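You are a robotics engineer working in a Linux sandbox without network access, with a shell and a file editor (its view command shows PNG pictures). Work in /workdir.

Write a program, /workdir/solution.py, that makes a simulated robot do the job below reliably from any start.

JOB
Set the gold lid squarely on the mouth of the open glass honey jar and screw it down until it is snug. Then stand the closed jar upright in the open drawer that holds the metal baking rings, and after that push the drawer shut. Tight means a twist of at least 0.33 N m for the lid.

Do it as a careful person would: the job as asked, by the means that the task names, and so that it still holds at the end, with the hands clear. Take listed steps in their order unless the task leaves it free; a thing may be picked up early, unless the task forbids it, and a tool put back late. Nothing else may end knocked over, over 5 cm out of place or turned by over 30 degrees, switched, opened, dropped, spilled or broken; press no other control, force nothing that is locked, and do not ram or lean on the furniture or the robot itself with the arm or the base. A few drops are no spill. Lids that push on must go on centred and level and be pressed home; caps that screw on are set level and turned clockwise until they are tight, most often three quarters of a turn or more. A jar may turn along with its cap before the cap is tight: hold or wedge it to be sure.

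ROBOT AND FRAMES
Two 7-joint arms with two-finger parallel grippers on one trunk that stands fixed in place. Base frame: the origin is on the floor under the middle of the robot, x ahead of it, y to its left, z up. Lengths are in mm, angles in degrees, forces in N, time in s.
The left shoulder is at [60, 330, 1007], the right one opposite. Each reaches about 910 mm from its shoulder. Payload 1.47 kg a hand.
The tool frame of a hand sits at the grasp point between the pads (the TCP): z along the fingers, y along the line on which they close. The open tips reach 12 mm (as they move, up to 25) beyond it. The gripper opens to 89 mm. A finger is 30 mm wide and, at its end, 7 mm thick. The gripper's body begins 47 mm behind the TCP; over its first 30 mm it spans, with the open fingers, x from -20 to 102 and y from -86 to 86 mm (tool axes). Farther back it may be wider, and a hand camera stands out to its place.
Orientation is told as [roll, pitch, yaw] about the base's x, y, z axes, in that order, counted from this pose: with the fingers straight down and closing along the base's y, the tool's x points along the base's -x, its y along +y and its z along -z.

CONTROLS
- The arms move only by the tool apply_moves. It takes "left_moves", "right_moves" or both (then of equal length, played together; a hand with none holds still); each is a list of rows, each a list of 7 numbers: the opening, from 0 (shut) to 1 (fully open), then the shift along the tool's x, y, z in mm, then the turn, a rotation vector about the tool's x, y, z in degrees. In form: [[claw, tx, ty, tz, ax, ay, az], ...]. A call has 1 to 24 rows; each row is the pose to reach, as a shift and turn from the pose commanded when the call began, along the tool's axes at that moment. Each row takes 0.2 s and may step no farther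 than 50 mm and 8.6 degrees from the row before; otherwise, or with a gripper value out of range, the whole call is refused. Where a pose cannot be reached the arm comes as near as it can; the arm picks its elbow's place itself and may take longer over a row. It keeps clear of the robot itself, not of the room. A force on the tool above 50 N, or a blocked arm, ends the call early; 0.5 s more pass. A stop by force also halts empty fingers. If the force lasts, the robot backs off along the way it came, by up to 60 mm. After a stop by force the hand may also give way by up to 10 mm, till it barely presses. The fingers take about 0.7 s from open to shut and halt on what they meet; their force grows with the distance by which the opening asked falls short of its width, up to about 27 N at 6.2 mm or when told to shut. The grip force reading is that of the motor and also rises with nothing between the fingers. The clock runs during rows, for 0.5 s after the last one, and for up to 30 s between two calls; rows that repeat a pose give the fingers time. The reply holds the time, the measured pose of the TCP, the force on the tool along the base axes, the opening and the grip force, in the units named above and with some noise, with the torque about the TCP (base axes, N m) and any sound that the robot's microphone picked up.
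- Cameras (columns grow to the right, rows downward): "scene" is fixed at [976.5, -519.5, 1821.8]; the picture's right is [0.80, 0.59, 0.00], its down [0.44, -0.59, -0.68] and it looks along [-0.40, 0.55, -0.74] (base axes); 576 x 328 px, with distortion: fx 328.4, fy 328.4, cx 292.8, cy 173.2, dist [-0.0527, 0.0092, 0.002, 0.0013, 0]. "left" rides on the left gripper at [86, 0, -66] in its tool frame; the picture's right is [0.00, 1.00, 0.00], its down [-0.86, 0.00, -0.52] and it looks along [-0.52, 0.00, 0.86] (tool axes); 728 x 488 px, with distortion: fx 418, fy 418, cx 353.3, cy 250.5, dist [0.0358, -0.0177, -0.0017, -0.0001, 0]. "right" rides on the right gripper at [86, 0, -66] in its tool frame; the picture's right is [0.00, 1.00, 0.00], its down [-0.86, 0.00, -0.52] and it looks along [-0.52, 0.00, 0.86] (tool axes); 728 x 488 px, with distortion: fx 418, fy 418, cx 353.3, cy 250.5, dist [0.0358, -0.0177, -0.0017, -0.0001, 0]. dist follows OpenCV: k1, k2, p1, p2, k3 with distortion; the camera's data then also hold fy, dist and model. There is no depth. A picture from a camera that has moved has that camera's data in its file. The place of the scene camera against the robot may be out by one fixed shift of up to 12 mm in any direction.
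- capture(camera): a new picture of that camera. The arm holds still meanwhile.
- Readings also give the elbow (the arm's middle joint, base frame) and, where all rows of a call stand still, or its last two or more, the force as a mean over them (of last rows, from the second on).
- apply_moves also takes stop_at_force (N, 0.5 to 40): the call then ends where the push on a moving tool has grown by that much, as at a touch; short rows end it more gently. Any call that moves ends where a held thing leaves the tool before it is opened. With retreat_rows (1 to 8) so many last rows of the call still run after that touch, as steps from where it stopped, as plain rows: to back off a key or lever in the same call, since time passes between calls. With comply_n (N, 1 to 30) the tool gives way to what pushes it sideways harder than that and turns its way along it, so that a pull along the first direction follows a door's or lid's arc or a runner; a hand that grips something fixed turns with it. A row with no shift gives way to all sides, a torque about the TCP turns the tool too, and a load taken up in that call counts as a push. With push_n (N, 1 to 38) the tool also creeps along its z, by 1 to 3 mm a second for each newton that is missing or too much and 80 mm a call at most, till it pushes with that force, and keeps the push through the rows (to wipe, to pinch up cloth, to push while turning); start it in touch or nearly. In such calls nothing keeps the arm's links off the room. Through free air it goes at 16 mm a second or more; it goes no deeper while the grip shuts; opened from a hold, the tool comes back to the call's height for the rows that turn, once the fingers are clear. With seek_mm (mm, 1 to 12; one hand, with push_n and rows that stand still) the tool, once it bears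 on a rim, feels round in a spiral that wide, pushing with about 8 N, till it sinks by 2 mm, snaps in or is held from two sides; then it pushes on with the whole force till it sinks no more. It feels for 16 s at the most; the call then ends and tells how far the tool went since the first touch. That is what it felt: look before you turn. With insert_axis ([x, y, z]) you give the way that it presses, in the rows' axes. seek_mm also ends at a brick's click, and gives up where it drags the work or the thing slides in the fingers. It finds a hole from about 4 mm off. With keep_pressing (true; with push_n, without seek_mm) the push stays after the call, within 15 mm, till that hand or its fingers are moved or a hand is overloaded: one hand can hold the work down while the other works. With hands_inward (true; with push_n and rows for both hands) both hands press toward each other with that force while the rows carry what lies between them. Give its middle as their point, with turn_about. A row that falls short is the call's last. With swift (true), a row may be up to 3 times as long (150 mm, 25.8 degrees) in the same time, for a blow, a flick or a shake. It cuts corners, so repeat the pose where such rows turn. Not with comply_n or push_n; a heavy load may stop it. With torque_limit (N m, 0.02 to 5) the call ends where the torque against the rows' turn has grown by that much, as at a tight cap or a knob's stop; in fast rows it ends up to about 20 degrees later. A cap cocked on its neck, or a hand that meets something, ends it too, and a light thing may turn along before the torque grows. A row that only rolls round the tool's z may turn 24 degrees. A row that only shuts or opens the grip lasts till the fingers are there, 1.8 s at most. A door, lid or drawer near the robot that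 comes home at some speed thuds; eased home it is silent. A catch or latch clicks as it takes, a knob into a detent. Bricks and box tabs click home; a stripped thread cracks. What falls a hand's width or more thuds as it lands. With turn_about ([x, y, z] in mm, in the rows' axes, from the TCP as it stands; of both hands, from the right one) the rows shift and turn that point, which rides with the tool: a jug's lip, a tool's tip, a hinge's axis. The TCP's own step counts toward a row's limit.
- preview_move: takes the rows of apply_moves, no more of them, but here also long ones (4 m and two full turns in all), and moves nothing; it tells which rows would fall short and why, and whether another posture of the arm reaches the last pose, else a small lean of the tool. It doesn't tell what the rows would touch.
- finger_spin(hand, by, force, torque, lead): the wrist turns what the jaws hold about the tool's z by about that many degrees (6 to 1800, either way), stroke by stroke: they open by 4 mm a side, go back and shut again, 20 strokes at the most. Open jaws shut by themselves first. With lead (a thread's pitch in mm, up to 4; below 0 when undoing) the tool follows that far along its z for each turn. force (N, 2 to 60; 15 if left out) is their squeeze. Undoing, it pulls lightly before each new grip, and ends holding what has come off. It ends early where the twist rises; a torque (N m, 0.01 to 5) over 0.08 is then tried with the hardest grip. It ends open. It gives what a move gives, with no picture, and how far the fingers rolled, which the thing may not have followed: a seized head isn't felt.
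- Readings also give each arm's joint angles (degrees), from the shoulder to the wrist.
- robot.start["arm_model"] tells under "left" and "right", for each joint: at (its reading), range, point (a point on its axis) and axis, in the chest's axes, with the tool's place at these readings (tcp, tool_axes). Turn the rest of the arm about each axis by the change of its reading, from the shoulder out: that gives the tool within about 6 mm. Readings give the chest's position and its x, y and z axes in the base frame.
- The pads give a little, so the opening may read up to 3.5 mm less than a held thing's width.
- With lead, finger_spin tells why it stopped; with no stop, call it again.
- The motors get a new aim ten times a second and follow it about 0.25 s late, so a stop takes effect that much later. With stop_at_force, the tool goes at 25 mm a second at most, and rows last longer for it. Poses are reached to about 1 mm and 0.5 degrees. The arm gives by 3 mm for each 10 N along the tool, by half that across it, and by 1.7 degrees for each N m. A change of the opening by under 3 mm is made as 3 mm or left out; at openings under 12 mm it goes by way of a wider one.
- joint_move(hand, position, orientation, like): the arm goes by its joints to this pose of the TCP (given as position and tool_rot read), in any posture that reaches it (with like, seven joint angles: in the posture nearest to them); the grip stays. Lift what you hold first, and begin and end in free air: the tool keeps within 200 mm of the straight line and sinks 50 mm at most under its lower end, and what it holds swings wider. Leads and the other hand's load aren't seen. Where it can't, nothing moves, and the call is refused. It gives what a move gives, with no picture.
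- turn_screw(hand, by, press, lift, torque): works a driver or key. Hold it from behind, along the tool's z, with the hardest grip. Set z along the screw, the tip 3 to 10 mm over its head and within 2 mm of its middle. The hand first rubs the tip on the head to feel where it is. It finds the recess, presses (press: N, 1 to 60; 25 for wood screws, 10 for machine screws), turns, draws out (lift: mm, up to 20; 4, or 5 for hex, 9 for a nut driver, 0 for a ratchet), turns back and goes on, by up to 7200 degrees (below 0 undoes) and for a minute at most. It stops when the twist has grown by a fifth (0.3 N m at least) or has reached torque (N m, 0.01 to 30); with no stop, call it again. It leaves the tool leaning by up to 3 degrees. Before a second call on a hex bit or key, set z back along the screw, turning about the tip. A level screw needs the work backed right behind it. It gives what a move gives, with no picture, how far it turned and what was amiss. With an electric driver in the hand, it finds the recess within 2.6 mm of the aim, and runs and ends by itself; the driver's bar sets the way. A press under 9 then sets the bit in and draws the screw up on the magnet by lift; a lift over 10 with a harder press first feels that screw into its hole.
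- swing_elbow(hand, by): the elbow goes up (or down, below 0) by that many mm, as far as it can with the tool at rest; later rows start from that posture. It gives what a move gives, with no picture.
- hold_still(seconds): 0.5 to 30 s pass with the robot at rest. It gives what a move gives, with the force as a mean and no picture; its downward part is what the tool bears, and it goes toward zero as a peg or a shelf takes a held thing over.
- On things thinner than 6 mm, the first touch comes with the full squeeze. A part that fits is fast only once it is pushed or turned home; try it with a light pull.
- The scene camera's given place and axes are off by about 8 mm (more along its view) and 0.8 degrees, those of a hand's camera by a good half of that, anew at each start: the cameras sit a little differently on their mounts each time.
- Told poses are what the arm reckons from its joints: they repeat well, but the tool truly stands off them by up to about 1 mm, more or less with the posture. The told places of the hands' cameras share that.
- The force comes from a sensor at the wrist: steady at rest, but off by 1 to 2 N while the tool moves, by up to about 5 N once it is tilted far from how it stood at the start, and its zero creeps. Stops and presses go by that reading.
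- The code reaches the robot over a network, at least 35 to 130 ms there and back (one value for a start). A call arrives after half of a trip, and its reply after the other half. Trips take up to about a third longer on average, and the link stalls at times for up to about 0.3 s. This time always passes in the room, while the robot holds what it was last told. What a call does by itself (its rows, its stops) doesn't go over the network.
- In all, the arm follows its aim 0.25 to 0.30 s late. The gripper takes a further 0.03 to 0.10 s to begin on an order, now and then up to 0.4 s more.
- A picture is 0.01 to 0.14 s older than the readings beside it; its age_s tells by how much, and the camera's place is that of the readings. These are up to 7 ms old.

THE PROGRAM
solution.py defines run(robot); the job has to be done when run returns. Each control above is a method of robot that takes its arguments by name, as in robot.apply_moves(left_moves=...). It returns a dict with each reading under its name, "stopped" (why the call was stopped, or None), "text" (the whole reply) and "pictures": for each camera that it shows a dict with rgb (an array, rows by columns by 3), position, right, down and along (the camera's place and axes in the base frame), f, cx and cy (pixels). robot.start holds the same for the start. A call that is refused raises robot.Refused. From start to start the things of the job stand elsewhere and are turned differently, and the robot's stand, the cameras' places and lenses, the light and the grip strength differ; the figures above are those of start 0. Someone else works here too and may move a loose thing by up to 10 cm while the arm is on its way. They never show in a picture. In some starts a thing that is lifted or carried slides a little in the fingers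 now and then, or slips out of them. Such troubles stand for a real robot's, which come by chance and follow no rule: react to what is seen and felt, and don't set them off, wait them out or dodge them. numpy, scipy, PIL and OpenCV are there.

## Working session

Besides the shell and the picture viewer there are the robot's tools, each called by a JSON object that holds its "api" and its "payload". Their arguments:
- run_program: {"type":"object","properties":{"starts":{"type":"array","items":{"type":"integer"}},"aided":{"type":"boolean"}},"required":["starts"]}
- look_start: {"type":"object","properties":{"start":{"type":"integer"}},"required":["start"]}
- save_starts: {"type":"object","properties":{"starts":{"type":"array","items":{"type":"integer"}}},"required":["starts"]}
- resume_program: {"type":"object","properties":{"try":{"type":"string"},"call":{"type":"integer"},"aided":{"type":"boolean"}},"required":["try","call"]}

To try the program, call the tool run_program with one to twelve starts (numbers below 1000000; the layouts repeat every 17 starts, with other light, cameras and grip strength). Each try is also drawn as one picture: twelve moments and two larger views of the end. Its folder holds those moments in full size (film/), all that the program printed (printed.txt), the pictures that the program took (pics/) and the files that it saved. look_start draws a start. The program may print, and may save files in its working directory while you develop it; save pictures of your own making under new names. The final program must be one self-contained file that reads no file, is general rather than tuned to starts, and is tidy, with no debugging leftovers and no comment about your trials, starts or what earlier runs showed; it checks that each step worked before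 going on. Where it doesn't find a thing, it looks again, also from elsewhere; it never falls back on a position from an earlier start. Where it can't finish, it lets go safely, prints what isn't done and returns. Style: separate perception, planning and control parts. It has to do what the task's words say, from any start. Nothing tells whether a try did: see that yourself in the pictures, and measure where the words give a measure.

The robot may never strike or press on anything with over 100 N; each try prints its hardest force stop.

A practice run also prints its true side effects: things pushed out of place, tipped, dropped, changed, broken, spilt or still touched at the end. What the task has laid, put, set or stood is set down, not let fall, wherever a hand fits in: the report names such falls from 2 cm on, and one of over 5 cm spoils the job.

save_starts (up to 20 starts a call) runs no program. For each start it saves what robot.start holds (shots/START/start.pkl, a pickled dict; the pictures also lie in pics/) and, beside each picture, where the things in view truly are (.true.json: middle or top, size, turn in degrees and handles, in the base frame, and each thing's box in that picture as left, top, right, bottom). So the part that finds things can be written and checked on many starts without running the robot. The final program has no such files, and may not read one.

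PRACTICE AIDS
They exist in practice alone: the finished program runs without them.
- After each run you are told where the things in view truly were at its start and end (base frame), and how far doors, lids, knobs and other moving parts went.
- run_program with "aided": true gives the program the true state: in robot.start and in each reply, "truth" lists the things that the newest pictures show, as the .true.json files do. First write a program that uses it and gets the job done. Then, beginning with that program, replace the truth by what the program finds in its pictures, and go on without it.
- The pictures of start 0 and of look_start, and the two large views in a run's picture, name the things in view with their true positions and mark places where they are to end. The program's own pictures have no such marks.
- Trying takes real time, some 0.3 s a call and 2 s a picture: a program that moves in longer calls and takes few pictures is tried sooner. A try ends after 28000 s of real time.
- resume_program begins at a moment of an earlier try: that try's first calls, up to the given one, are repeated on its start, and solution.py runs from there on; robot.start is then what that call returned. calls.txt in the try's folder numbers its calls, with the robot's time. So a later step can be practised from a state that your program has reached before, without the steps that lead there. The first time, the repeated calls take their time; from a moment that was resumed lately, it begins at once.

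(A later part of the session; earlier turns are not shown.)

```bash
cd /workdir; cat src/f_plan.py
```

```text
# ------------------------------------------------------------------------------------------------
# Planning
# ------------------------------------------------------------------------------------------------

TRAVEL_HEIGHT = 1130.0
STANDOFF = 100.0
CARRY_LIFT = 22.0
HOLD_HEIGHT, HOLD_TILT, HOLD_SHORT = 44.0, 77.0, 4.0
STROKE = 70.0


@dataclass(frozen=True)
class Pose:
    """A pose of the tool, or an array of them.

    The heading is where the camera's side faces; the tilt swings the fingers from straight down
    toward that heading.
    """
    position: np.ndarray
    heading: np.ndarray
    tilt: np.ndarray

    @property
    def axes(self):
        heading, tilt = np.broadcast_arrays(self.heading, np.radians(self.tilt))
        x = direction(heading) * np.cos(tilt)[..., None] + UP * np.sin(tilt)[..., None]
        y = direction(heading - 90)
        return np.stack([x, y, np.cross(x, y)], -1)

    @classmethod
    def with_point(cls, tool_point, at, heading, tilt):
        """The pose that puts a point of the tool at a point of the room."""
        axes = cls(at, heading, tilt).axes
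        return cls(at - (axes @ np.asarray(tool_point, float)[..., None])[..., 0], heading, tilt)

    def spread(self):
        shape = np.broadcast_shapes(self.position.shape[:-1], np.shape(self.heading), np.shape(self.tilt))
        return Pose(np.broadcast_to(self.position, shape + (3,)),
                    np.broadcast_to(self.heading, shape), np.broadcast_to(self.tilt, shape))

    def __getitem__(self, index):
        full = self.spread()
        return Pose(full.position[index], full.heading[index], full.tilt[index])

    def moved(self, shift=0.0, turn=0.0):
        return Pose(self.position + shift, self.heading + turn, self.tilt)

    def backed(self, distance=STANDOFF):
        return self.moved(-distance * self.axes[..., 2])


@dataclass(frozen=True)
class Room:
    """What the arms keep clear of, as boxes (low corner, high corner) in the counter's frame."""
    counter: Counter
    boxes: tuple = (((-7, -2000, 0), (900, 2000, WORKTOP)),
                    ((WORKTOP_DEPTH, -2000, 0), (900, 2000, 1600)))

    def with_drawer(self, drawer):
        left, right = drawer.middle + DRAWER_HALF_WIDTH, drawer.middle - DRAWER_HALF_WIDTH
        panel = ((drawer.front - PANEL_THICKNESS, right - 20, 680), (drawer.front, left + 20, PANEL_TOP))
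        return replace(self, boxes=self.boxes + (panel, ((drawer.front, right, 700), (0, left, DRAWER_RIM))))

    def with_thing(self, kind, foot):
        foot, half = self.counter.local(foot), kind.radius * np.array([1, 1, 0])
        return replace(self, boxes=self.boxes + ((foot - half, foot + half + UP * kind.height),))

    def with_balls(self, centres, radii):
        centres, half = self.counter.local(centres), 0.9 * radii[:, None]
        return replace(self, boxes=self.boxes + tuple(zip(centres - half, centres + half)))

    def clearance(self, centres, radii):
        local = self.counter.local(centres)
        gaps = [np.linalg.norm(local - np.clip(local, low, high), axis=-1) for low, high in self.boxes]
        return (np.min(gaps, 0) - radii).min(-1)


class Arm:
    """The kinematics and the bulk of one arm. Methods take many postures at once."""
    HAND_BALLS = np.array([(0, 50, -14, 11), (0, -50, -14, 11), (0, 58, -32, 15), (0, -58, -32, 15),
                           (0, 70, -54, 16), (0, -70, -54, 16), (0, 35, -67, 20), (0, -35, -67, 20),
                           (0, 0, -67, 20), (0, 28, -98, 33), (0, -28, -98, 33), (0, 0, -135, 42),
                           (0, 0, -185, 45), (0, 0, -240, 45), (-37, 0, -95, 19), (-37, 0, -110, 19),
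                           (55, 0, -72, 15), (93, 0, -80, 22)], float)

    def __init__(self, start, side):
        model = start["arm_model"][side]
        chest, frame = np.array(start["chest position"]), np.array(start["chest axes"])
        self.rest = np.array(model["at"], float)
        self.low, self.high = np.array(model["range"], float).T
        self.points = chest + np.array(model["point"]) @ frame
        self.hinges = unit(np.array(model["axis"]) @ frame)
        self.tcp = chest + np.array(model["tcp"]) @ frame
        self.tool = Rotation.from_matrix((np.array(model["tool_axes"]) @ frame).T).as_matrix()
        self.shoulder = self.points[0]
        self.length = np.linalg.norm(np.diff(self.points[[0, 3, 5]], axis=0), axis=1).sum()
        outward = np.copysign(30, self.shoulder[1])
        self.parked = Pose(at_height(self.shoulder + 380 * direction(outward), 1200), outward, 0.0)

    def bearing(self, position):
        return heading_of(position - self.shoulder)

    def unwound(self, pose):
        """The pose's heading, counted so that the wrist does not wind round to reach it."""
        bearing = self.bearing(pose.position)
        return bearing + wrap(pose.heading - bearing)

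    def forward(self, joints):
        """The tool's position and axes, and each joint's point and hinge."""
        turn = np.radians(joints - self.rest)[..., None, None]
        rotation, shift = np.tile(np.eye(3), (len(joints), 1, 1)), 0.0
        points, hinges = [], []
        for j, (point, hinge) in enumerate(zip(self.points, self.hinges)):
            points.append(rotation @ point + shift)
            hinges.append(rotation @ hinge)
            k = np.cross(np.eye(3), hinge)
            rotation = rotation @ (np.eye(3) + np.sin(turn[:, j]) * k + (1 - np.cos(turn[:, j])) * (k @ k))
            shift = points[-1] - rotation @ point
        return rotation @ self.tcp + shift, rotation @ self.tool, np.stack(points, 1), np.stack(hinges, 1)

    def solve(self, poses):
        """Elbow-up joint angles for a row of poses, and by how much each pose is missed."""
        axes, bearing = poses.axes, self.bearing(poses.position)
        joints = np.tile([0.0, 20, 0, 80, 0, 60, 0], (len(bearing), 1))
        joints[:, 0] = np.sign(self.hinges[0, 2]) * bearing
        joints[:, 6] = np.sign(self.hinges[0, 2]) * -wrap(poses.heading - bearing)
        weights = np.array([1, 1, 0.2, 1, 1, 1, 1])
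        for _ in range(30):
            tcp, tool, points, hinges = self.forward(joints)
            turn = Rotation.from_matrix(axes @ tool.transpose(0, 2, 1)).as_rotvec()
            miss = np.hstack([(poses.position - tcp) / 300, turn])
            jacobian = np.concatenate([np.cross(hinges, tcp[:, None] - points) / 300, hinges], 2)
            jacobian *= weights[:, None]
            normal = jacobian.transpose(0, 2, 1) @ jacobian + 1e-3 * np.eye(6)
            step = np.degrees(jacobian @ np.linalg.solve(normal, miss[..., None]))[..., 0] * weights
            step *= 15 / np.maximum(np.abs(step).max(1, keepdims=True), 15)
            joints = np.clip(joints + step, self.low, self.high)
        return joints, 300 * np.linalg.norm(miss, axis=1)

    def balls(self, joints):
        """Centres and radii of balls that cover the hand, the forearm and the elbow."""
        tcp, tool, points, _ = self.forward(joints)
        hand = tcp[:, None] + self.HAND_BALLS[:, :3] @ tool.transpose(0, 2, 1)
        forearm = np.linspace(points[:, 5], points[:, 3], 6, axis=1)
        return np.concatenate([hand, forearm], 1), np.r_[self.HAND_BALLS[:, 3], np.linspace(48, 70, 6)]

    def gate(self, pose):
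        """A pose in free air above this one, drawn toward the shoulder so that it is in reach."""
        outward = at_height(pose.position - self.shoulder, 0)
        wrist = at_height(pose.backed(247).position - self.shoulder, 0)
        excess = np.maximum(np.linalg.norm(wrist, axis=-1, keepdims=True) - 480 - np.asarray(pose.tilt)[..., None], 0)
        height = np.maximum(pose.position[..., 2:], TRAVEL_HEIGHT)
        return replace(pose, position=at_height(pose.position, height) - excess * unit(outward))

    def strain(self, room, *poses):
        """How near the worst of these poses comes to a limit or an obstacle; infinite beyond."""
        worst = 0.0
        for pose in poses:
            pose = pose.spread()
            tried = np.linalg.norm(pose.backed(247).position - self.shoulder, axis=-1) < self.length + 80
            tried &= np.isfinite(worst)
            strain = np.full(tried.shape, np.inf)
            if tried.any():
                joints, miss = self.solve(pose[tried])
                centres, radii = self.balls(joints)
                stretch = np.linalg.norm(centres[:, len(self.HAND_BALLS)] - self.shoulder, axis=1) / self.length
                play = np.minimum(joints - self.low, self.high - joints).min(1)
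                clearance = room.clearance(centres, radii)
                cost = (2 * ramp(stretch, 0.88, 0.985) + ramp(-play, -35, -6) + 2 * ramp(-clearance, -35, -4)
                        + np.abs(joints[:, [4, 6]]).sum(1) / 200)
                strain[tried] = np.where((miss < 2) & (stretch < 0.985) & (play > 6) & (clearance > 4), cost, np.inf)
            worst = np.maximum(worst, strain)
        return worst

    def strain_of_visit(self, room, grip):
        return self.strain(room, grip, grip.backed(), self.gate(grip.backed()))


def cheapest(poses, costs):
    """The pose of least cost with that cost; (None, inf) if there is none."""
    index = np.unravel_index(np.argmin(costs), costs.shape)
    return (poses[index], costs[index]) if np.isfinite(costs[index]) else (None, np.inf)


def pinch_pose(kind, foot, heading, tilt):
    """The pose in which the fingertips' lowest corners reach down to the thing's pinch height."""
    tilt = np.asarray(tilt, float)
    on_tips = np.stack(np.broadcast_arrays(-tilt / 4, 0, 20), -1)
    height = kind.pinch_height + (15 - tilt / 4) * np.sin(np.radians(tilt))
    return Pose.with_point(on_tips, foot + UP * height[..., None], heading, tilt)


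def hold_pose(foot, heading):
    return Pose(foot + UP * HOLD_HEIGHT - HOLD_SHORT * direction(heading), heading, HOLD_TILT)


def plan_look(arms, room, target, tilts, height=1240.0):
    """Choose an arm and a pose that aim a hand's camera at the target from that height."""
    headings = room.counter.heading + np.array([0, -20, 20, -40, 40, -60, 60])[:, None]
    sight = Pose(target, headings, np.array(tilts)).axes @ CAMERA_AXES[:, 2]
    camera = target + sight * (height - target[2]) / sight[..., 2:]
    poses = Pose.with_point(CAMERA_PLACE, camera, headings, np.array(tilts))
    liking = np.abs(headings - room.counter.heading) / 20 + np.arange(len(tilts)) / 2
    options = [(side, *cheapest(poses, arm.strain(room, poses, arm.gate(poses)) + liking))
               for side, arm in arms.items()]
    side, pose, _ = min(options, key=lambda option: option[2])
    return side, pose


def plan_pinch(arm, room, kind, feet, tilt, penalties=0.0):
    """The best way to pinch a thing at any one of these feet: the pose, the foot and the cost."""
    feet = np.reshape(feet, (-1, 1, 3))
    widest = 120 if tilt == 0 else 60
    poses = pinch_pose(kind, feet, arm.bearing(feet) + np.arange(-widest, widest + 1, 15), tilt)
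    costs = arm.strain_of_visit(room, poses) + np.reshape(penalties, (-1, 1))
    pose, cost = cheapest(poses, costs)
    return pose, feet[costs.min(1).argmin(), 0], cost


@dataclass(frozen=True)
class Carry:
    """How one hand takes a thing up and where it sets it down."""
    side: str
    pick: Pose
    place: Pose
    goal: np.ndarray
    cost: float


def plan_carry(arms, room, kind, foot, goals, penalties=0.0):
    """Choose the arm, the tilt and the goal for carrying a thing, or give None."""
    carries = []
    for (side, arm), tilt in product(arms.items(), (15, 25, 35, 45)):
        pick, _, pick_cost = plan_pinch(arm, room, kind, foot, tilt)
        if pick is not None:
            place, goal, place_cost = plan_pinch(arm, room, kind, goals, tilt, penalties)
            if place is not None:
                carries.append(Carry(side, pick, place, goal, pick_cost + place_cost + abs(tilt - 25) / 30))
    return min(carries, key=lambda carry: carry.cost, default=None)


def plan_route(arm, room, pick, place):
    """The poses of a carry, from the lift to above the goal.

    A goal before the counter is approached along the worktop, not over the bare floor.
    """
    lifted = pick.moved(CARRY_LIFT * UP)
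    above = replace(place, position=at_height(place.position, lifted.position[2]))
    start, end = room.counter.local(lifted.position), room.counter.local(above.position)
    if end[0] < 0 and abs(start[1] - end[1]) > 100:
        leaving = [JAR_RADIUS + 10, end[1] + np.copysign(60, start[1] - end[1]), end[2]]
        part = abs(leaving[1] - start[1]) / abs(end[1] - start[1])
        corner = Pose(room.counter.world(leaving),
                      pick.heading + part * wrap(place.heading - pick.heading), pick.tilt)
        if np.isfinite(arm.strain(room, corner[None])[0]):
            return lifted, corner, above
    return lifted, above


def plan_stowing(arms, room, foot, drawer):
    """Plan the carry of the closed jar to a roomy place in the drawer, clear of the counter's edge."""
    inward = room.counter.local(drawer.places)[:, 0]
    room_left = np.minimum(drawer.room, -10 - inward)
    best = np.argsort(-room_left)[:30:3]
    best = best[room_left[best] > JAR_RADIUS + 10]
    if len(best) == 0:
        return None
    return plan_carry(arms, room, CLOSED_JAR, foot, drawer.places[best], -room_left[best] / 10)


def distance_to_hold(point, foot, heading):
    """How far a point lies from the line along which the holder reaches for the jar."""
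    offset, forward = at_height(point - foot, 0), direction(heading)
    along = np.clip((offset * forward).sum(-1, keepdims=True), -350, 0)
    return np.linalg.norm(offset - along * forward, axis=-1)


@dataclass(frozen=True)
class Capping:
    """Where the jar is closed and by which hands; fetch brings it there, if it is not there yet."""
    foot: np.ndarray
    holder: str
    capper: str
    heading: float
    fetch: Carry


def plan_capping(arms, room, jar, lid, drawer):
    """Choose where to close the jar, preferably where it stands, or give None."""
    feet = room.counter.grid(np.arange(60, 200, 30), np.arange(-900, 900, 25), WORKTOP).reshape(-1, 3)
    feet = np.vstack([jar, feet])[:, None]
    distances = np.linalg.norm(feet - jar, axis=-1)
    turns = np.array([0, -15, 15])
    options = []
    for holder, capper in (SIDES, SIDES[::-1]):
        headings = arms[holder].bearing(feet) + turns
        grip = pinch_pose(LID, feet + UP * LID_TIGHT, headings, 0)
        lid_room = distance_to_hold(lid, feet, headings)
        costs = (arms[holder].strain_of_visit(room, hold_pose(feet, headings))
                 + arms[capper].strain(room, grip.backed(50), grip.moved(turn=STROKE / 2), grip.moved(turn=-STROKE / 2))
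                 + np.where(lid_room > 140, 2 * ramp(-lid_room, -200, -140), np.inf)
                 + np.where(distances > 0, 3 + distances / 300, 0) + np.abs(turns) / 30
                 + min(plan_pinch(arms[capper], room, LID, lid, 0)[2], 8))
        options += [(cost.min(), index, holder, capper, heading[cost.argmin()])
                    for index, (cost, heading) in enumerate(zip(costs, headings)) if np.isfinite(cost.min())]
    for _, index, holder, capper, heading in sorted(options)[:20]:
        foot = feet[index, 0]
        fetch = plan_carry(arms, room.with_thing(LID, lid), OPEN_JAR, jar, foot) if index else None
        if (fetch or not index) and plan_stowing(arms, room, foot, drawer):
            return Capping(foot, holder, capper, heading, fetch)
    return None


def plan_lid_fetch(arms, room, lid, capping):
    """Plan to bring the lid to where the capper can pinch it with its fingers straight down."""
    goals = room.counter.grid(np.arange(60, 200, 40), np.arange(-900, 900, 40), WORKTOP).reshape(-1, 3)
    capper = arms[capping.capper]
    costs = capper.strain_of_visit(room, pinch_pose(LID, goals, capper.bearing(goals), 0))
    costs += np.where(distance_to_hold(goals, capping.foot, capping.heading) > 180, 0, np.inf)
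    costs += np.linalg.norm(goals - lid, axis=1) / 150
    best = np.argsort(costs)[:6]
    return plan_carry(arms, room, LID, lid, goals[best], costs[best])


def plan_push(arms, room, drawer):
    """Choose an arm and the pose in which its shut fingertips touch the drawer's panel."""
    offsets = np.arange(-200, 201, 50)[:, None, None]
    turns, tilts = np.array([0, -20, 20])[:, None], np.array([60, 45, 75, 35])
    contacts = room.counter.grid([drawer.front - PANEL_THICKNESS], drawer.middle + offsets.ravel(), PANEL_TOP - 25)
    poses = Pose.with_point((14, 0, 25), contacts[0, :, None, None], room.counter.heading + turns, tilts)
    inward = direction(room.counter.heading)
    liking = np.abs(offsets) / 150 + np.abs(turns) / 15 + np.abs(tilts - 60) / 40
    options = [(side, *cheapest(poses, liking + np.maximum(
        arm.strain_of_visit(room.with_drawer(drawer), poses.moved(-25 * inward)),
        arm.strain(room, poses.moved((SHUT_FRONT - drawer.front + 5) * inward)))))
        for side, arm in arms.items()]
    side, pose, _ = min(options, key=lambda option: option[2])
    return side, pose
```

{"api": "run_program", "payload": {"starts": [18,21,23,25,27,29,31,32,33], "aided": true}}

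```text
start 18: the program ran to its end; ended at 253 s after 130 calls; force stops 0; side effects: none; picture: runs/010_start18/film.png
truly, at the start (base frame, mm): honey jar middle [560.0, -130.0, 958.0], turned -86.0 degrees; u tin drawer top [585.0, -505.0, 739.0], turned -90.0 degrees; mould drawer middle [519.0, -505.0, 766.0], slid to 200.0 (shut 0.0, open 380.0)
truly, at the end (base frame, mm): honey jar middle [646.0, -336.0, 787.0], turned -109.0 degrees; mould drawer middle [719.0, -505.0, 766.0], slid to -0.0 (shut 0.0, open 380.0)
truly, parts that move: mould drawer slides from 0 (shut) to 380 (open) mm: 200 at the start, -0 to 200 on the way, -0 at the end; spoon drawer slides from 0 (shut) to 380 (open) mm: 0 at the start, 0 to 0 on the way, 0 at the end; baking cupboard door turns from 0 (shut) to 100 (open) degrees: 0 at the start, 0 to 0 on the way, 0 at the end
The lid is on, with a twist of 0.48 N m.
The jar stands in the drawer.
The drawer is shut. [130 calls, 777 s]

start 21: the program ran to its end; ended at 261 s after 134 calls; force stops 0; side effects: none; picture: runs/010_start21/film.png
truly, at the start (base frame, mm): honey jar middle [737.0, 238.0, 958.0], turned 102.0 degrees; u tin drawer top [842.0, -84.0, 739.0], turned -45.0 degrees; mould drawer middle [795.0, -131.0, 766.0], slid to 200.0 (shut 0.0, open 380.0)
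truly, at the end (base frame, mm): honey jar middle [756.0, 85.0, 787.0], turned 103.0 degrees; mould drawer middle [937.0, 11.0, 766.0], slid to -0.0 (shut 0.0, open 380.0); night light middle [635.0, 770.0, 980.0], turned -45.0 degrees; plug-in charger middle [725.0, 712.0, 980.0], turned -45.0 degrees; potted lemon tree middle [682.0, 851.0, 1281.0], turned -135.0 degrees
truly, parts that move: mould drawer slides from 0 (shut) to 380 (open) mm: 200 at the start, 0 to 200 on the way, -0 at the end; spoon drawer slides from 0 (shut) to 380 (open) mm: 0 at the start, 0 to 0 on the way, 0 at the end; baking cupboard door turns from 0 (shut) to 100 (open) degrees: 0 at the start, 0 to 0 on the way, 0 at the end
Trouble: the jar slipped out of the left hand.
The lid is on, with a twist of 0.47 N m.
The jar stands in the drawer.
The drawer is shut. [134 calls, 768 s]

start 23: the program ran to its end; ended at 261 s after 136 calls; force stops 0; side effects: none; picture: runs/010_start23/film.png
truly, at the start (base frame, mm): honey jar middle [591.0, 286.0, 958.0], turned 45.0 degrees; u tin drawer top [771.0, -14.0, 739.0], turned -45.0 degrees; mould drawer middle [725.0, -60.0, 766.0], slid to 200.0 (shut 0.0, open 380.0); lid middle [537.0, 354.0, 917.0], turned -135.0 degrees
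truly, at the end (base frame, mm): mould drawer middle [866.0, 81.0, 766.0], slid to -0.0 (shut 0.0, open 380.0); night light middle [565.0, 841.0, 980.0], turned -45.0 degrees; plug-in charger middle [655.0, 782.0, 980.0], turned -45.0 degrees; spoon drawer middle [431.0, 516.0, 766.0], slid to 0.0 (shut 0.0, open 380.0)
truly, parts that move: mould drawer slides from 0 (shut) to 380 (open) mm: 200 at the start, -0 to 200 on the way, -0 at the end; spoon drawer slides from 0 (shut) to 380 (open) mm: 0 at the start, 0 to 0 on the way, 0 at the end; baking cupboard door turns from 0 (shut) to 100 (open) degrees: 0 at the start, 0 to 0 on the way, 0 at the end
The lid is on, with a twist of 0.45 N m.
The jar stands in the drawer.
The drawer is shut. [136 calls, 754 s]

start 25: the program ran to its end; ended at 271 s after 144 calls; force stops 0; side effects: none; picture: runs/010_start25/film.png
truly, at the start (base frame, mm): honey jar middle [655.0, 200.0, 958.0], turned 30.0 degrees; u tin drawer top [771.0, -14.0, 739.0], turned -45.0 degrees; mould drawer middle [725.0, -60.0, 766.0], slid to 200.0 (shut 0.0, open 380.0); lid middle [537.0, 354.0, 917.0], turned -135.0 degrees
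truly, at the end (base frame, mm): honey jar middle [698.0, 151.0, 787.0], turned 36.0 degrees; mould drawer middle [866.0, 81.0, 766.0], slid to -0.0 (shut 0.0, open 380.0); night light middle [565.0, 841.0, 980.0], turned -45.0 degrees; plug-in charger middle [655.0, 782.0, 980.0], turned -45.0 degrees; spoon drawer middle [431.0, 516.0, 766.0], slid to 0.0 (shut 0.0, open 380.0)
truly, parts that move: mould drawer slides from 0 (shut) to 380 (open) mm: 200 at the start, 0 to 200 on the way, -0 at the end; spoon drawer slides from 0 (shut) to 380 (open) mm: 0 at the start, 0 to 0 on the way, 0 at the end; baking cupboard door turns from 0 (shut) to 100 (open) degrees: 0 at the start, 0 to 0 on the way, 0 at the end
The lid is on, with a twist of 0.48 N m.
Trouble: the closed jar slipped out of the left hand.
The jar stands in the drawer.
The drawer is shut. [144 calls, 712 s]

start 27: the program ran to its end; ended at 280 s after 155 calls; force stops 0; side effects: none; picture: runs/010_start27/film.png
truly, at the start (base frame, mm): honey jar middle [801.0, 114.0, 958.0], turned -107.0 degrees; u tin drawer top [771.0, -14.0, 739.0], turned -45.0 degrees; mould drawer middle [725.0, -60.0, 766.0], slid to 200.0 (shut 0.0, open 380.0); lid middle [537.0, 354.0, 917.0], turned -135.0 degrees
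truly, at the end (base frame, mm): mould drawer middle [866.0, 81.0, 766.0], slid to -0.0 (shut 0.0, open 380.0); spoon drawer middle [431.0, 516.0, 766.0], slid to 0.0 (shut 0.0, open 380.0)
truly, parts that move: mould drawer slides from 0 (shut) to 380 (open) mm: 200 at the start, 0 to 200 on the way, -0 at the end; spoon drawer slides from 0 (shut) to 380 (open) mm: 0 at the start, 0 to 0 on the way, 0 at the end; baking cupboard door turns from 0 (shut) to 100 (open) degrees: 0 at the start, 0 to 0 on the way, 0 at the end
While taking the lid off again: the left hand did not get a proper hold of the lid.
Trouble: the lid slipped out of the left hand.
The lid is on, with a twist of 0.44 N m.
The jar stands in the drawer.
The drawer is shut. [155 calls, 846 s]

start 29: the program ran to its end; ended at 227 s after 118 calls; force stops 0; side effects: none; picture: runs/010_start29/film.png
truly, at the start (base frame, mm): honey jar middle [755.0, 229.0, 958.0], turned 72.0 degrees; u tin drawer top [771.0, -14.0, 739.0], turned -45.0 degrees; mould drawer middle [725.0, -60.0, 766.0], slid to 200.0 (shut 0.0, open 380.0); lid middle [537.0, 354.0, 917.0], turned -135.0 degrees
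truly, at the end (base frame, mm): mould drawer middle [866.0, 81.0, 766.0], slid to -0.0 (shut 0.0, open 380.0); night light middle [565.0, 840.0, 980.0], turned -45.0 degrees; plug-in charger middle [655.0, 782.0, 980.0], turned -45.0 degrees; spoon drawer middle [431.0, 516.0, 766.0], slid to 0.0 (shut 0.0, open 380.0)
truly, parts that move: mould drawer slides from 0 (shut) to 380 (open) mm: 200 at the start, -0 to 200 on the way, -0 at the end; spoon drawer slides from 0 (shut) to 380 (open) mm: 0 at the start, 0 to 0 on the way, 0 at the end
The lid is on, with a twist of 0.48 N m.
The jar stands in the drawer.
The drawer is shut. [118 calls, 697 s]

start 31: the program ran to its end; ended at 198 s after 105 calls; force stops 0; side effects: none; picture: runs/010_start31/film.png
truly, at the start (base frame, mm): honey jar middle [634.0, 132.0, 958.0], turned 92.0 degrees; u tin drawer top [771.0, -14.0, 739.0], turned -45.0 degrees; mould drawer middle [725.0, -60.0, 766.0], slid to 200.0 (shut 0.0, open 380.0); lid middle [537.0, 354.0, 917.0], turned -135.0 degrees
truly, at the end (base frame, mm): mould drawer middle [866.0, 81.0, 766.0], slid to -0.0 (shut 0.0, open 380.0); night light middle [565.0, 841.0, 980.0], turned -45.0 degrees; plug-in charger middle [655.0, 782.0, 980.0], turned -45.0 degrees; spoon drawer middle [431.0, 516.0, 766.0], slid to 0.0 (shut 0.0, open 380.0)
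truly, parts that move: mould drawer slides from 0 (shut) to 380 (open) mm: 200 at the start, -0 to 200 on the way, -0 at the end; spoon drawer slides from 0 (shut) to 380 (open) mm: 0 at the start, 0 to 0 on the way, 0 at the end
The lid is on, with a twist of 0.46 N m.
The jar stands in the drawer.
The drawer is shut. [105 calls, 527 s]

start 32: the program ran to its end; ended at 545 s after 320 calls; force stops 0; side effects: none; picture: runs/010_start32/film.png
truly, at the start (base frame, mm): honey jar middle [718.0, 100.0, 958.0], turned -155.0 degrees; u tin drawer top [842.0, -84.0, 739.0], turned -45.0 degrees; mould drawer middle [795.0, -131.0, 766.0], slid to 200.0 (shut 0.0, open 380.0)
truly, at the end (base frame, mm): honey jar middle [422.0, 349.0, 958.0], turned -133.0 degrees; mould drawer middle [795.0, -131.0, 766.0], slid to 200.0 (shut 0.0, open 380.0); lid middle [422.0, 349.0, 1005.0], turned -68.0 degrees
truly, parts that move: mould drawer slides from 0 (shut) to 380 (open) mm: 200 at the start, 200 to 200 on the way, 200 at the end; spoon drawer slides from 0 (shut) to 380 (open) mm: 0 at the start, 0 to 0 on the way, 0 at the end
Trouble: the lid is not to be seen over the jar.
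Trouble: the lid does not sit squarely on the jar.
While putting back: the left hand met something on its way.
Trouble: the lid is not to be seen on the worktop.
Trouble: the lid is not to be seen on the worktop.
Trouble: the lid is not to be seen on the worktop.
Trouble: the lid is not to be seen on the worktop.
Trouble: the lid is not to be seen on the worktop.
Not done: screw the lid onto the jar; stand the jar in the drawer; push the drawer shut. [320 calls, 1678 s]

start 33: the program ran to its end; ended at 243 s after 121 calls; force stops 0; side effects: none; picture: runs/010_start33/film.png
truly, at the start (base frame, mm): honey jar middle [735.0, 212.0, 958.0], turned -135.0 degrees; u tin drawer top [842.0, -84.0, 739.0], turned -45.0 degrees; mould drawer middle [795.0, -131.0, 766.0], slid to 200.0 (shut 0.0, open 380.0); night light middle [635.0, 770.0, 980.0], turned -45.0 degrees
truly, at the end (base frame, mm): honey jar middle [747.0, 87.0, 787.0], turned -119.0 degrees; mould drawer middle [937.0, 11.0, 766.0], slid to -0.0 (shut 0.0, open 380.0); plug-in charger middle [725.0, 712.0, 980.0], turned -45.0 degrees
truly, parts that move: mould drawer slides from 0 (shut) to 380 (open) mm: 200 at the start, 0 to 200 on the way, -0 at the end; spoon drawer slides from 0 (shut) to 380 (open) mm: 0 at the start, 0 to 0 on the way, 0 at the end; baking cupboard door turns from 0 (shut) to 100 (open) degrees: 0 at the start, 0 to 0 on the way, 0 at the end
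The lid is on, with a twist of 0.49 N m.
The jar stands in the drawer.
The drawer is shut. [121 calls, 729 s]
```

```bash
cd /workdir; grep -n "" runs/010_start32/log.txt | cut -c1-230 | sed -n 40,175p
```

```text
40:29 t50.5 apply l p[377.5, 347.0, 1130.0] r[-0.2, 25.0, -177.0] F[0.0, -0.3, 0.1] T0.0 g88.5 q[6, -51, -5, 139, -7, 67, 6]  
41:30 t52.2 joint l p[389.2, 520.4, 1200.5] r[0.1, 0.2, -150.3] F[0.4, -0.6, -0.2] T0.0 g88.5 q[-30, -14, 0, 92, 0, 101, 0]  
42:31 t55.6 joint r p[374.5, 260.1, 1129.6] r[-0.4, 76.8, -118.6] F[1.6, 2.6, 1.3] T0.03 g88.8 q[59, 11, 4, 122, 2, -29, -2]  
43:32 capture right [('honey jar', [422.0, 348.0, 958.0], 0, -132.0), ('lid', [608.0, 283.0, 917.0], 0, -135.0)]
44:## fit jar [422.7 348.2 910. ] d6.5 0.77
45:## fit lid [607.9 282.8 910. ] d12.3 0.44
46:33 t57.8 apply r p[375.9, 259.6, 976.1] r[0.3, 77.1, -117.8] F[1.4, 2.8, 1.4] T0.0 g88.8 q[60, 30, 2, 124, 0, -52, -1]  
47:34 capture right [('honey jar', [422.0, 348.0, 958.0], 0, -132.0), ('lid', [608.0, 283.0, 917.0], 0, -135.0)]
48:## fit jar [422.8 346.7 910. ] d16.4 0.70
49:## fit lid [608.  282.1 910. ] d9.0 0.60
50:35 t62.7 apply r p[420.7, 343.7, 954.8] r[0.3, 77.1, -117.8] F[1.5, 2.3, 1.4] T0.04 g88.8 q[61, 46, 2, 99, 1, -42, -2] {'stop_at_force': 7.0} 
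51:36 capture right [('honey jar', [422.0, 348.0, 958.0], 0, -132.0), ('lid', [608.0, 283.0, 917.0], 0, -135.0)]
52:## fit jar [422.6 345.6 910. ] d1.0 0.35
53:37 t63.9 apply r p[420.6, 342.3, 954.2] r[0.3, 77.1, -117.8] F[1.5, 2.6, 1.5] T0.02 g88.8 q[60, 46, 2, 100, 0, -42, -2]  
54:38 t65.6 apply r p[420.7, 342.4, 954.3] r[0.3, 77.1, -117.9] F[0.9, 2.1, 2.1] T-0.02 g67.2 q[60, 46, 2, 99, 0, -42, -2]  
55:39 t66.7 hold_ l p[389.1, 520.5, 1199.9] r[0.0, 0.2, -150.3] F[0.0, -0.4, -0.3] T0.0 g88.5 q[-30, -14, 0, 92, 0, 101, 0] r p[420.7, 342.5, 954.3] r[0.3, 77.1, -117.9] F[1.7, 3.2, 1.4] T0.01 g67.2 q[60, 46, 2, 99, 0, -42, -2] {'
56:40 capture right [('honey jar', [422.0, 348.0, 958.0], 0, -132.0), ('lid', [608.0, 283.0, 917.0], 0, -135.0)]
57:## fit mouth [424.1 348.3 908.5] d3.4 0.53
58:41 t69.2 joint l p[538.3, 289.5, 1130.3] r[0.0, 0.0, 175.1] F[0.0, -0.4, -0.4] T0.0 g88.5 q[-12, 2, 17, 88, 0, 90, 0]  
59:42 capture left [('honey jar', [422.0, 348.0, 958.0], 0, -132.0), ('lid', [608.0, 283.0, 917.0], 0, -135.0)]
60:## fit jar [423.9 348.6 910. ] d13.0 0.56
61:## fit lid [609.1 284.4 910. ] d8.6 0.57
62:43 t71.9 apply l p[607.8, 280.1, 1032.7] r[0.0, 0.0, 175.1] F[0.1, -0.2, -0.6] T0.0 g88.5 q[-10, 15, 17, 88, -4, 78, 3]  
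63:44 capture left [('honey jar', [422.0, 348.0, 958.0], 0, -132.0), ('lid', [608.0, 283.0, 917.0], 0, -135.0)]
64:## fit jar [486.7 319.1 910. ] d12.9 0.00
65:## fit lid [608.4 284.  910. ] d1.1 0.70
66:45 t76.8 apply l p[608.3, 284.5, 932.3] r[0.0, 0.0, 174.6] F[0.0, -0.5, -0.5] T0.01 g88.5 q[-10, 18, 16, 101, -6, 62, 3] {'stop_at_force': 7.0} 
67:46 capture left [('honey jar', [422.0, 348.0, 958.0], 0, -132.0), ('lid', [608.0, 283.0, 917.0], 0, -135.0)]
68:## fit lid [608.3 283.8 910. ] d0.2 0.89
69:47 t78.0 apply l p[608.9, 284.1, 933.2] r[0.0, 0.0, 175.1] F[-0.2, -0.2, -0.4] T0.01 g88.5 q[-10, 18, 16, 101, -6, 62, 4]  
70:48 t79.8 apply l p[608.9, 284.2, 933.3] r[0.0, 0.0, 175.1] F[-0.1, -0.4, -0.4] T0.0 g58.8 q[-10, 18, 16, 101, -6, 62, 4]  
71:49 t81.8 apply l p[608.1, 283.5, 1033.5] r[0.0, 0.0, 175.1] F[-0.1, -0.6, -0.2] T-0.01 g58.8 q[-9, 15, 16, 88, -4, 78, 3]  
72:50 t85.0 apply l p[521.5, 296.6, 1040.0] r[-0.1, 0.0, -118.1] F[0.1, -0.3, -0.8] T0.0 g57.1 q[-8, -3, 12, 108, 1, 75, 65]  
73:51 t90.2 apply l p[423.8, 348.6, 1038.1] r[0.0, 0.0, -118.2] F[-0.2, -0.5, -0.6] T0.0 g57.1 q[-11, -22, 6, 127, 2, 75, 56] {'stop_at_force': 7.0} 
74:52 capture right [('honey jar', [422.0, 348.0, 958.0], 0, -132.0), ('lid', [421.0, 343.0, 1056.0], 0, -67.0)]
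75:## see 102.0 [0.04, 0.16, 0.09]
76:## Trouble: the lid is not to be seen over the jar.
77:53 t91.6 apply l p[424.7, 347.7, 1040.3] r[0.0, 0.0, -118.2] F[0.0, -0.3, -0.6] T0.0 g57.1 q[-10, -22, 6, 127, 2, 76, 57] {'stop_at_force': 7.0} 
78:54 t96.7 apply l p[521.1, 297.2, 1039.3] r[0.0, 0.0, -117.8] F[0.3, -0.7, -0.7] T0.01 g57.1 q[-8, -3, 12, 109, 1, 75, 66] {'stop_at_force': 7.0} 
79:55 t101.1 apply l p[609.0, 283.7, 1033.3] r[0.0, 0.1, 175.3] F[0.1, -0.8, -0.8] T0.0 g57.1 q[-8, 15, 15, 88, -4, 78, 3] {'stop_at_force': 7.0} 
80:56 t105.7 apply l p[607.9, 284.2, 938.8] r[0.0, 0.1, 174.8] F[0.4, -0.4, -0.8] T0.0 g57.1 q[-8, 17, 14, 101, -4, 63, 3] {'stop_at_force': 7.0} 
81:57 t108.3 apply l p[608.4, 284.2, 931.8] r[0.0, 0.1, 174.8] F[0.2, -0.7, -0.4] T0.0 g57.1 q[-7, 17, 14, 101, -5, 62, 3] {'stop_at_force': 3.5} ["stopped in row 10 (left hand): the force on the tool changed by as much as was ask
82:58 t109.5 apply l p[608.4, 284.2, 931.8] r[0.0, 0.1, 174.8] F[0.0, -0.8, -0.8] T0.0 g88.5 q[-7, 17, 14, 101, -5, 62, 3]  
83:59 t111.3 apply l p[608.3, 284.3, 1032.0] r[0.0, 0.1, 174.8] F[0.3, -0.2, -1.0] T0.01 g88.5 q[-7, 14, 14, 88, -4, 77, 2]  
84:60 t112.3 apply r p[420.6, 342.4, 954.3] r[0.3, 77.1, -117.9] F[1.6, 2.4, 1.3] T0.05 g88.8 q[60, 46, 2, 100, 0, -42, -2]  
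85:61 t114.2 apply r p[374.3, 256.0, 976.5] r[0.2, 77.1, -117.9] F[1.5, 2.8, 1.5] T0.0 g88.8 q[60, 30, 3, 125, 0, -52, -2]  
86:62 t115.8 apply l p[538.9, 290.3, 1129.2] r[0.0, 0.1, 174.9] F[0.0, -0.4, -0.8] T0.0 g88.5 q[-8, 2, 13, 88, 0, 90, 0]  
87:63 t117.1 joint l p[388.4, 520.7, 1199.6] r[0.4, 0.1, -150.1] F[-0.3, -0.3, -0.7] T0.01 g88.5 q[-30, -14, -1, 92, 0, 101, 0]  
88:64 t118.9 apply r p[375.0, 255.3, 1130.4] r[0.2, 77.1, -118.0] F[1.0, 2.7, 1.5] T-0.05 g88.8 q[58, 10, 4, 123, 1, -30, -2]  
89:65 t120.7 joint r p[525.1, 200.5, 1131.5] r[-0.1, 50.2, -135.3] F[1.1, 1.1, 1.1] T0.0 g88.8 q[50, 14, -1, 97, -9, 20, 12]  
90:66 capture right [('honey jar', [422.0, 348.0, 958.0], 0, -132.0), ('lid', [602.0, 284.0, 917.0], 0, -134.0)]
91:## fit jar [424.  347.1 910. ] d8.3 0.34
92:## fit lid [603.  282.9 910. ] d2.9 0.81
93:67 t124.0 joint r p[376.7, 259.0, 1130.2] r[0.4, 76.6, -117.8] F[1.3, 2.4, 1.5] T-0.01 g88.8 q[61, 10, 0, 122, 0, -29, 0]  
94:68 capture right [('honey jar', [422.0, 348.0, 958.0], 0, -132.0), ('lid', [602.0, 284.0, 917.0], 0, -134.0)]
95:## fit jar [422.8 348.2 910. ] d4.9 0.83
96:## fit lid [632.9 274.7 910. ] d15.6 0.09
97:69 t126.2 apply r p[375.4, 260.5, 975.8] r[-0.4, 77.5, -118.6] F[1.4, 2.5, 1.4] T0.01 g88.8 q[61, 31, 2, 124, 1, -52, -1]  
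98:70 capture right [('honey jar', [422.0, 348.0, 958.0], 0, -132.0), ('lid', [602.0, 284.0, 917.0], 0, -134.0)]
99:## fit jar [422.7 346.5 910. ] d18.2 0.48
100:## fit lid [601.  282.6 910. ] d6.6 0.66
101:71 t131.1 apply r p[420.8, 343.3, 953.8] r[-1.1, 77.1, -119.3] F[1.3, 2.9, 1.1] T-0.02 g88.8 q[60, 46, 2, 99, 0, -42, -1] {'stop_at_force': 7.0} 
102:72 capture right [('honey jar', [422.0, 348.0, 958.0], 0, -132.0), ('lid', [602.0, 284.0, 917.0], 0, -134.0)]
103:## fit jar [422.5 345.7 910. ] d0.9 0.36
104:73 t132.2 apply r p[420.7, 341.6, 954.0] r[1.0, 77.0, -117.2] F[1.3, 2.5, 1.2] T0.0 g88.8 q[61, 46, 2, 100, 1, -42, -2]  
105:74 t134.0 apply r p[420.8, 341.8, 954.0] r[1.0, 76.9, -117.2] F[1.5, 3.2, 1.3] T-0.01 g67.2 q[61, 46, 2, 100, 1, -42, -2]  
106:75 t135.1 hold_ l p[389.2, 520.3, 1199.5] r[0.0, 0.1, -150.1] F[0.1, -0.5, -0.6] T0.0 g88.5 q[-30, -14, 0, 92, 0, 101, 0] r p[420.8, 341.8, 954.0] r[1.0, 77.0, -117.2] F[1.8, 3.4, 1.3] T0.0 g67.2 q[61, 46, 2, 100, 1, -42, -2] 
107:76 capture right [('honey jar', [423.0, 348.0, 958.0], 0, -133.0), ('lid', [602.0, 284.0, 917.0], 0, -134.0)]
108:## fit mouth [424.3 347.9 908.5] d3.2 0.60
109:77 t136.7 joint l p[538.5, 286.6, 1129.1] r[0.1, 0.0, 175.0] F[0.3, -0.8, -0.7] T0.0 g88.5 q[-12, 2, 17, 88, 0, 90, 0]  
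110:78 capture left [('honey jar', [423.0, 348.0, 958.0], 0, -133.0), ('lid', [602.0, 284.0, 917.0], 0, -134.0)]
111:## fit jar [424.2 348.5 910. ] d14.2 0.56
112:## fit lid [603.  285.2 910. ] d7.0 0.65
113:79 t138.6 apply l p[600.9, 283.9, 1033.6] r[0.0, -0.2, 175.0] F[-0.2, -0.3, -0.3] T-0.01 g88.5 q[-10, 13, 17, 90, -4, 78, 2]  
114:80 capture left [('honey jar', [423.0, 348.0, 958.0], 0, -133.0), ('lid', [602.0, 284.0, 917.0], 0, -134.0)]
115:## fit jar [485.3 336.3 910. ] d0.0 0.00
116:## fit lid [602.2 284.9 910. ] d0.4 0.73
117:81 t143.6 apply l p[602.4, 285.2, 932.8] r[-0.3, 0.2, 175.0] F[0.1, -0.5, -0.3] T0.02 g88.5 q[-9, 16, 16, 103, -5, 61, 3] {'stop_at_force': 7.0} 
118:82 capture left [('honey jar', [423.0, 348.0, 958.0], 0, -133.0), ('lid', [602.0, 284.0, 917.0], 0, -134.0)]
119:## fit lid [601.9 284.7 910. ] d0.3 0.87
120:83 t144.7 apply l p[602.1, 285.0, 932.9] r[0.1, -0.2, 175.0] F[0.2, -0.3, -0.3] T0.0 g88.5 q[-10, 16, 16, 102, -5, 62, 3]  
121:84 t146.5 apply l p[602.1, 285.0, 933.1] r[0.1, -0.2, 175.0] F[0.1, -0.3, -0.4] T0.0 g58.8 q[-10, 16, 16, 102, -5, 62, 3]  
122:85 t148.5 apply l p[601.9, 285.2, 1033.3] r[0.1, -0.2, 175.0] F[0.0, -0.6, -0.7] T0.0 g58.8 q[-9, 14, 16, 90, -4, 78, 2]  
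123:86 t151.7 apply l p[521.0, 296.5, 1038.6] r[0.4, 0.2, -118.2] F[0.2, -0.5, -0.5] T0.0 g58.8 q[-8, -4, 12, 109, 1, 74, 65]  
124:87 t156.9 apply l p[424.4, 347.5, 1040.1] r[-0.2, -0.1, -118.3] F[0.0, -0.7, -0.5] T0.0 g58.8 q[-11, -22, 7, 127, 3, 76, 56] {'stop_at_force': 7.0} 
125:88 capture right [('honey jar', [423.0, 348.0, 958.0], 0, -133.0), ('lid', [424.0, 347.0, 1029.0], 0, -67.0)]
126:## see 102.0 [ 0.8 -2.4 10.7] lean 2.5 0.36
127:89 t158.2 apply l p[423.6, 349.6, 1029.6] r[-0.2, -0.1, -118.3] F[-0.1, -0.2, -0.4] T0.01 g58.8 q[-11, -22, 6, 128, 2, 74, 56]  
128:90 capture right [('honey jar', [423.0, 348.0, 958.0], 0, -133.0), ('lid', [424.0, 349.0, 1019.0], 0, -67.0)]
129:## see 102.0 [ 0.9 -0.3 -0.1] lean 2.6 0.43
130:91 t159.5 apply l p[423.0, 350.5, 1029.5] r[0.4, 0.1, -118.3] F[0.2, -0.4, -0.4] T0.0 g58.8 q[-11, -23, 6, 129, 3, 73, 56]  
131:92 capture right [('honey jar', [423.0, 348.0, 958.0], 0, -133.0), ('lid', [423.0, 350.0, 1019.0], 1, -67.0)]
132:## see 102.0 [ 0.2  1.3 -1.1] lean 1.5 0.37
133:93 t160.7 apply l p[422.9, 349.0, 1030.9] r[-0.2, -0.1, -117.8] F[0.2, -0.3, -0.3] T0.0 g58.8 q[-11, -22, 7, 128, 3, 74, 57]  
134:94 capture right [('honey jar', [423.0, 348.0, 958.0], 0, -133.0), ('lid', [423.0, 348.0, 1020.0], 0, -67.0)]
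135:## see 102.0 [ 0.  -0.3  0.2] lean 0.8 0.39
136:95 t164.0 apply l p[422.6, 348.7, 1016.1] r[-0.1, 0.2, -118.3] F[0.0, -0.1, -0.2] T0.0 g58.8 q[-11, -22, 7, 131, 2, 72, 56] {'stop_at_force': 3.0} ["stopped in row 12 (left hand): the force on the tool changed by as much as wa
137:96 capture right [('honey jar', [423.0, 348.0, 958.0], 0, -133.0), ('lid', [423.0, 348.0, 1006.0], 0, -67.0)]
138:## see 88.8 [ 1.7  1.4 -4.3] lean 3.4 0.48
139:## Trouble: the lid does not sit squarely on the jar.
140:97 t165.5 apply l p[422.7, 349.2, 1019.5] r[0.0, 0.4, -118.3] F[0.2, -0.4, -0.6] T0.0 g58.8 q[-11, -23, 7, 130, 2, 72, 56] {'stop_at_force': 7.0} ["stopped in row 2 (left hand): the force on the tool changed by as much as was 
141:## While putting back: the left hand met something on its way.
142:98 t166.7 apply l p[422.7, 349.4, 1019.0] r[-0.2, -0.1, -118.3] F[0.2, -0.5, -0.4] T0.0 g88.8 q[-11, -22, 7, 130, 3, 72, 56]  
143:99 t168.5 apply l p[422.3, 349.5, 1118.6] r[0.3, -0.3, -118.3] F[0.2, -0.3, -0.6] T0.0 g88.8 q[-11, -22, 6, 113, 3, 88, 56]  
144:100 t170.0 apply r p[420.5, 342.8, 955.5] r[0.5, 77.2, -117.7] F[1.4, 2.8, 1.3] T0.0 g88.8 q[61, 46, 2, 99, 1, -42, -2]  
145:101 t171.8 apply r p[374.2, 256.0, 978.4] r[0.5, 77.2, -117.7] F[1.3, 2.6, 1.3] T-0.01 g88.8 q[60, 30, 2, 125, 1, -52, -2]  
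146:102 t172.9 apply l p[422.1, 348.9, 1130.6] r[-0.1, 0.0, -118.3] F[0.2, -0.3, -0.5] T0.0 g88.8 q[-11, -21, 6, 111, 2, 90, 56]  
147:103 t174.8 joint l p[388.6, 520.7, 1200.1] r[0.2, 0.0, -150.1] F[0.2, -0.5, -0.6] T0.01 g88.8 q[-31, -13, 0, 92, 0, 101, 0]  
148:104 t176.6 apply r p[374.6, 255.6, 1130.8] r[0.5, 77.2, -117.8] F[1.5, 2.7, 1.1] T0.01 g88.8 q[59, 10, 4, 123, 1, -30, -2]  
149:105 t178.4 joint r p[518.4, 202.3, 1132.2] r[0.1, 50.0, -134.9] F[1.3, 1.0, 1.1] T0.03 g88.8 q[50, 13, 0, 98, -10, 20, 12]  
150:106 capture right [('honey jar', [422.0, 349.0, 958.0], 0, -133.0), ('lid', [422.0, 349.0, 1005.0], 0, -68.0)]
151:## fit jar [424.9 348.1 910. ] d16.1 0.23
152:## fit lid [401.4 398.5 910. ] d8.8 0.21
153:107 capture scene [('honey jar', [422.0, 349.0, 958.0], 0, -133.0), ('lid', [422.0, 349.0, 1005.0], 0, -68.0)]
154:108 t180.1 joint r p[452.4, 220.9, 1135.0] r[-0.1, 39.9, -135.2] F[1.0, 0.8, 1.1] T0.03 g88.8 q[55, 12, 1, 92, -12, 38, 18]  
155:109 t181.1 apply r p[456.0, 223.6, 1134.0] r[-0.1, 39.9, -135.3] F[1.1, 1.1, 0.9] T0.0 g88.8 q[55, 13, 1, 91, -12, 38, 18]  
156:110 capture right [('honey jar', [422.0, 349.0, 958.0], 0, -133.0), ('lid', [422.0, 349.0, 1005.0], 0, -68.0)]
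157:## fit jar [421.  353.8 910. ] d26.9 0.43
158:## fit lid [407.3 400.3 910. ] d4.7 0.18
159:111 t183.9 joint r p[388.3, -520.6, 1200.3] r[-0.1, 0.1, 150.1] F[-0.2, -0.6, -0.1] T0.0 g88.8 q[-31, -14, 1, 92, 0, 101, 0]  
160:112 t186.8 joint l p[663.0, 150.8, 1134.6] r[0.0, 40.0, -155.2] F[-0.1, -0.3, -0.1] T0.01 g88.8 q[25, 10, 1, 91, -36, 57, 64]  
161:113 t188.9 apply l p[702.0, 137.3, 1134.4] r[-0.1, 40.0, -155.2] F[0.0, 0.0, -0.2] T-0.03 g88.8 q[25, 18, 0, 79, -35, 60, 62]  
162:114 capture left [('honey jar', [422.0, 349.0, 958.0], 0, -133.0), ('lid', [422.0, 349.0, 1005.0], 0, -68.0)]
163:115 t191.1 joint l p[388.1, 520.0, 1200.5] r[-0.1, 0.0, -150.1] F[0.3, -0.3, 0.0] T0.0 g88.8 q[-30, -14, 0, 92, 0, 101, 0]  
164:116 t193.4 joint r p[655.7, 65.1, 1131.3] r[0.2, 49.9, -135.1] F[1.0, 0.9, 0.8] T0.02 g88.8 q[33, 16, -1, 92, 23, 24, -29]  
165:117 t194.7 apply r p[686.8, 86.8, 1132.6] r[0.2, 50.0, -135.2] F[1.0, 0.8, 0.9] T0.03 g88.8 q[33, 24, -1, 81, 22, 27, -27]  
166:118 capture right [('honey jar', [422.0, 349.0, 958.0], 0, -133.0), ('lid', [422.0, 349.0, 1005.0], 0, -68.0)]
167:119 t198.0 joint r p[389.7, -519.3, 1199.9] r[0.1, 0.1, 150.1] F[0.2, -0.4, 0.2] T-0.01 g88.8 q[-30, -14, 0, 92, 0, 101, 0]  
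168:120 t200.3 joint l p[709.4, 28.7, 1131.9] r[0.2, 60.0, -174.9] F[0.0, -0.2, -0.5] T-0.01 g88.8 q[30, 18, 0, 90, -62, 34, 77]  
169:121 t201.5 apply l p[744.0, 14.1, 1133.0] r[0.2, 59.9, -174.9] F[-0.2, -0.2, -0.4] T-0.01 g88.8 q[30, 26, 0, 79, -59, 36, 72]  
170:122 capture left [('honey jar', [422.0, 349.0, 958.0], 0, -133.0)]
171:123 t204.1 joint l p[388.9, 520.0, 1200.4] r[-0.1, 0.0, -150.1] F[0.0, -0.2, -1.1] T0.0 g88.8 q[-30, -13, 0, 92, 0, 101, 0]  
172:124 t207.1 joint r p[747.5, -106.8, 1133.3] r[-0.1, 60.0, -135.4] F[1.4, 1.7, 1.3] T-0.01 g88.8 q[12, 18, 2, 90, 60, 30, -73]  
173:125 t208.4 apply r p[792.1, -90.3, 1132.1] r[-0.1, 60.0, -135.3] F[1.3, 1.5, 1.0] T-0.01 g88.8 q[13, 28, 1, 76, 55, 32, -68]  
174:126 capture right [('honey jar', [422.0, 349.0, 958.0], 0, -133.0), ('lid', [422.0, 349.0, 1005.0], 0, -68.0)]
175:127 t211.6 joint r p[389.7, -519.5, 1199.3] r[-0.1, 0.0, 150.0] F[0.0, -0.2, 0.4] T-0.01 g88.8 q[-29, -13, -1, 92, 0, 101, 0]  
```

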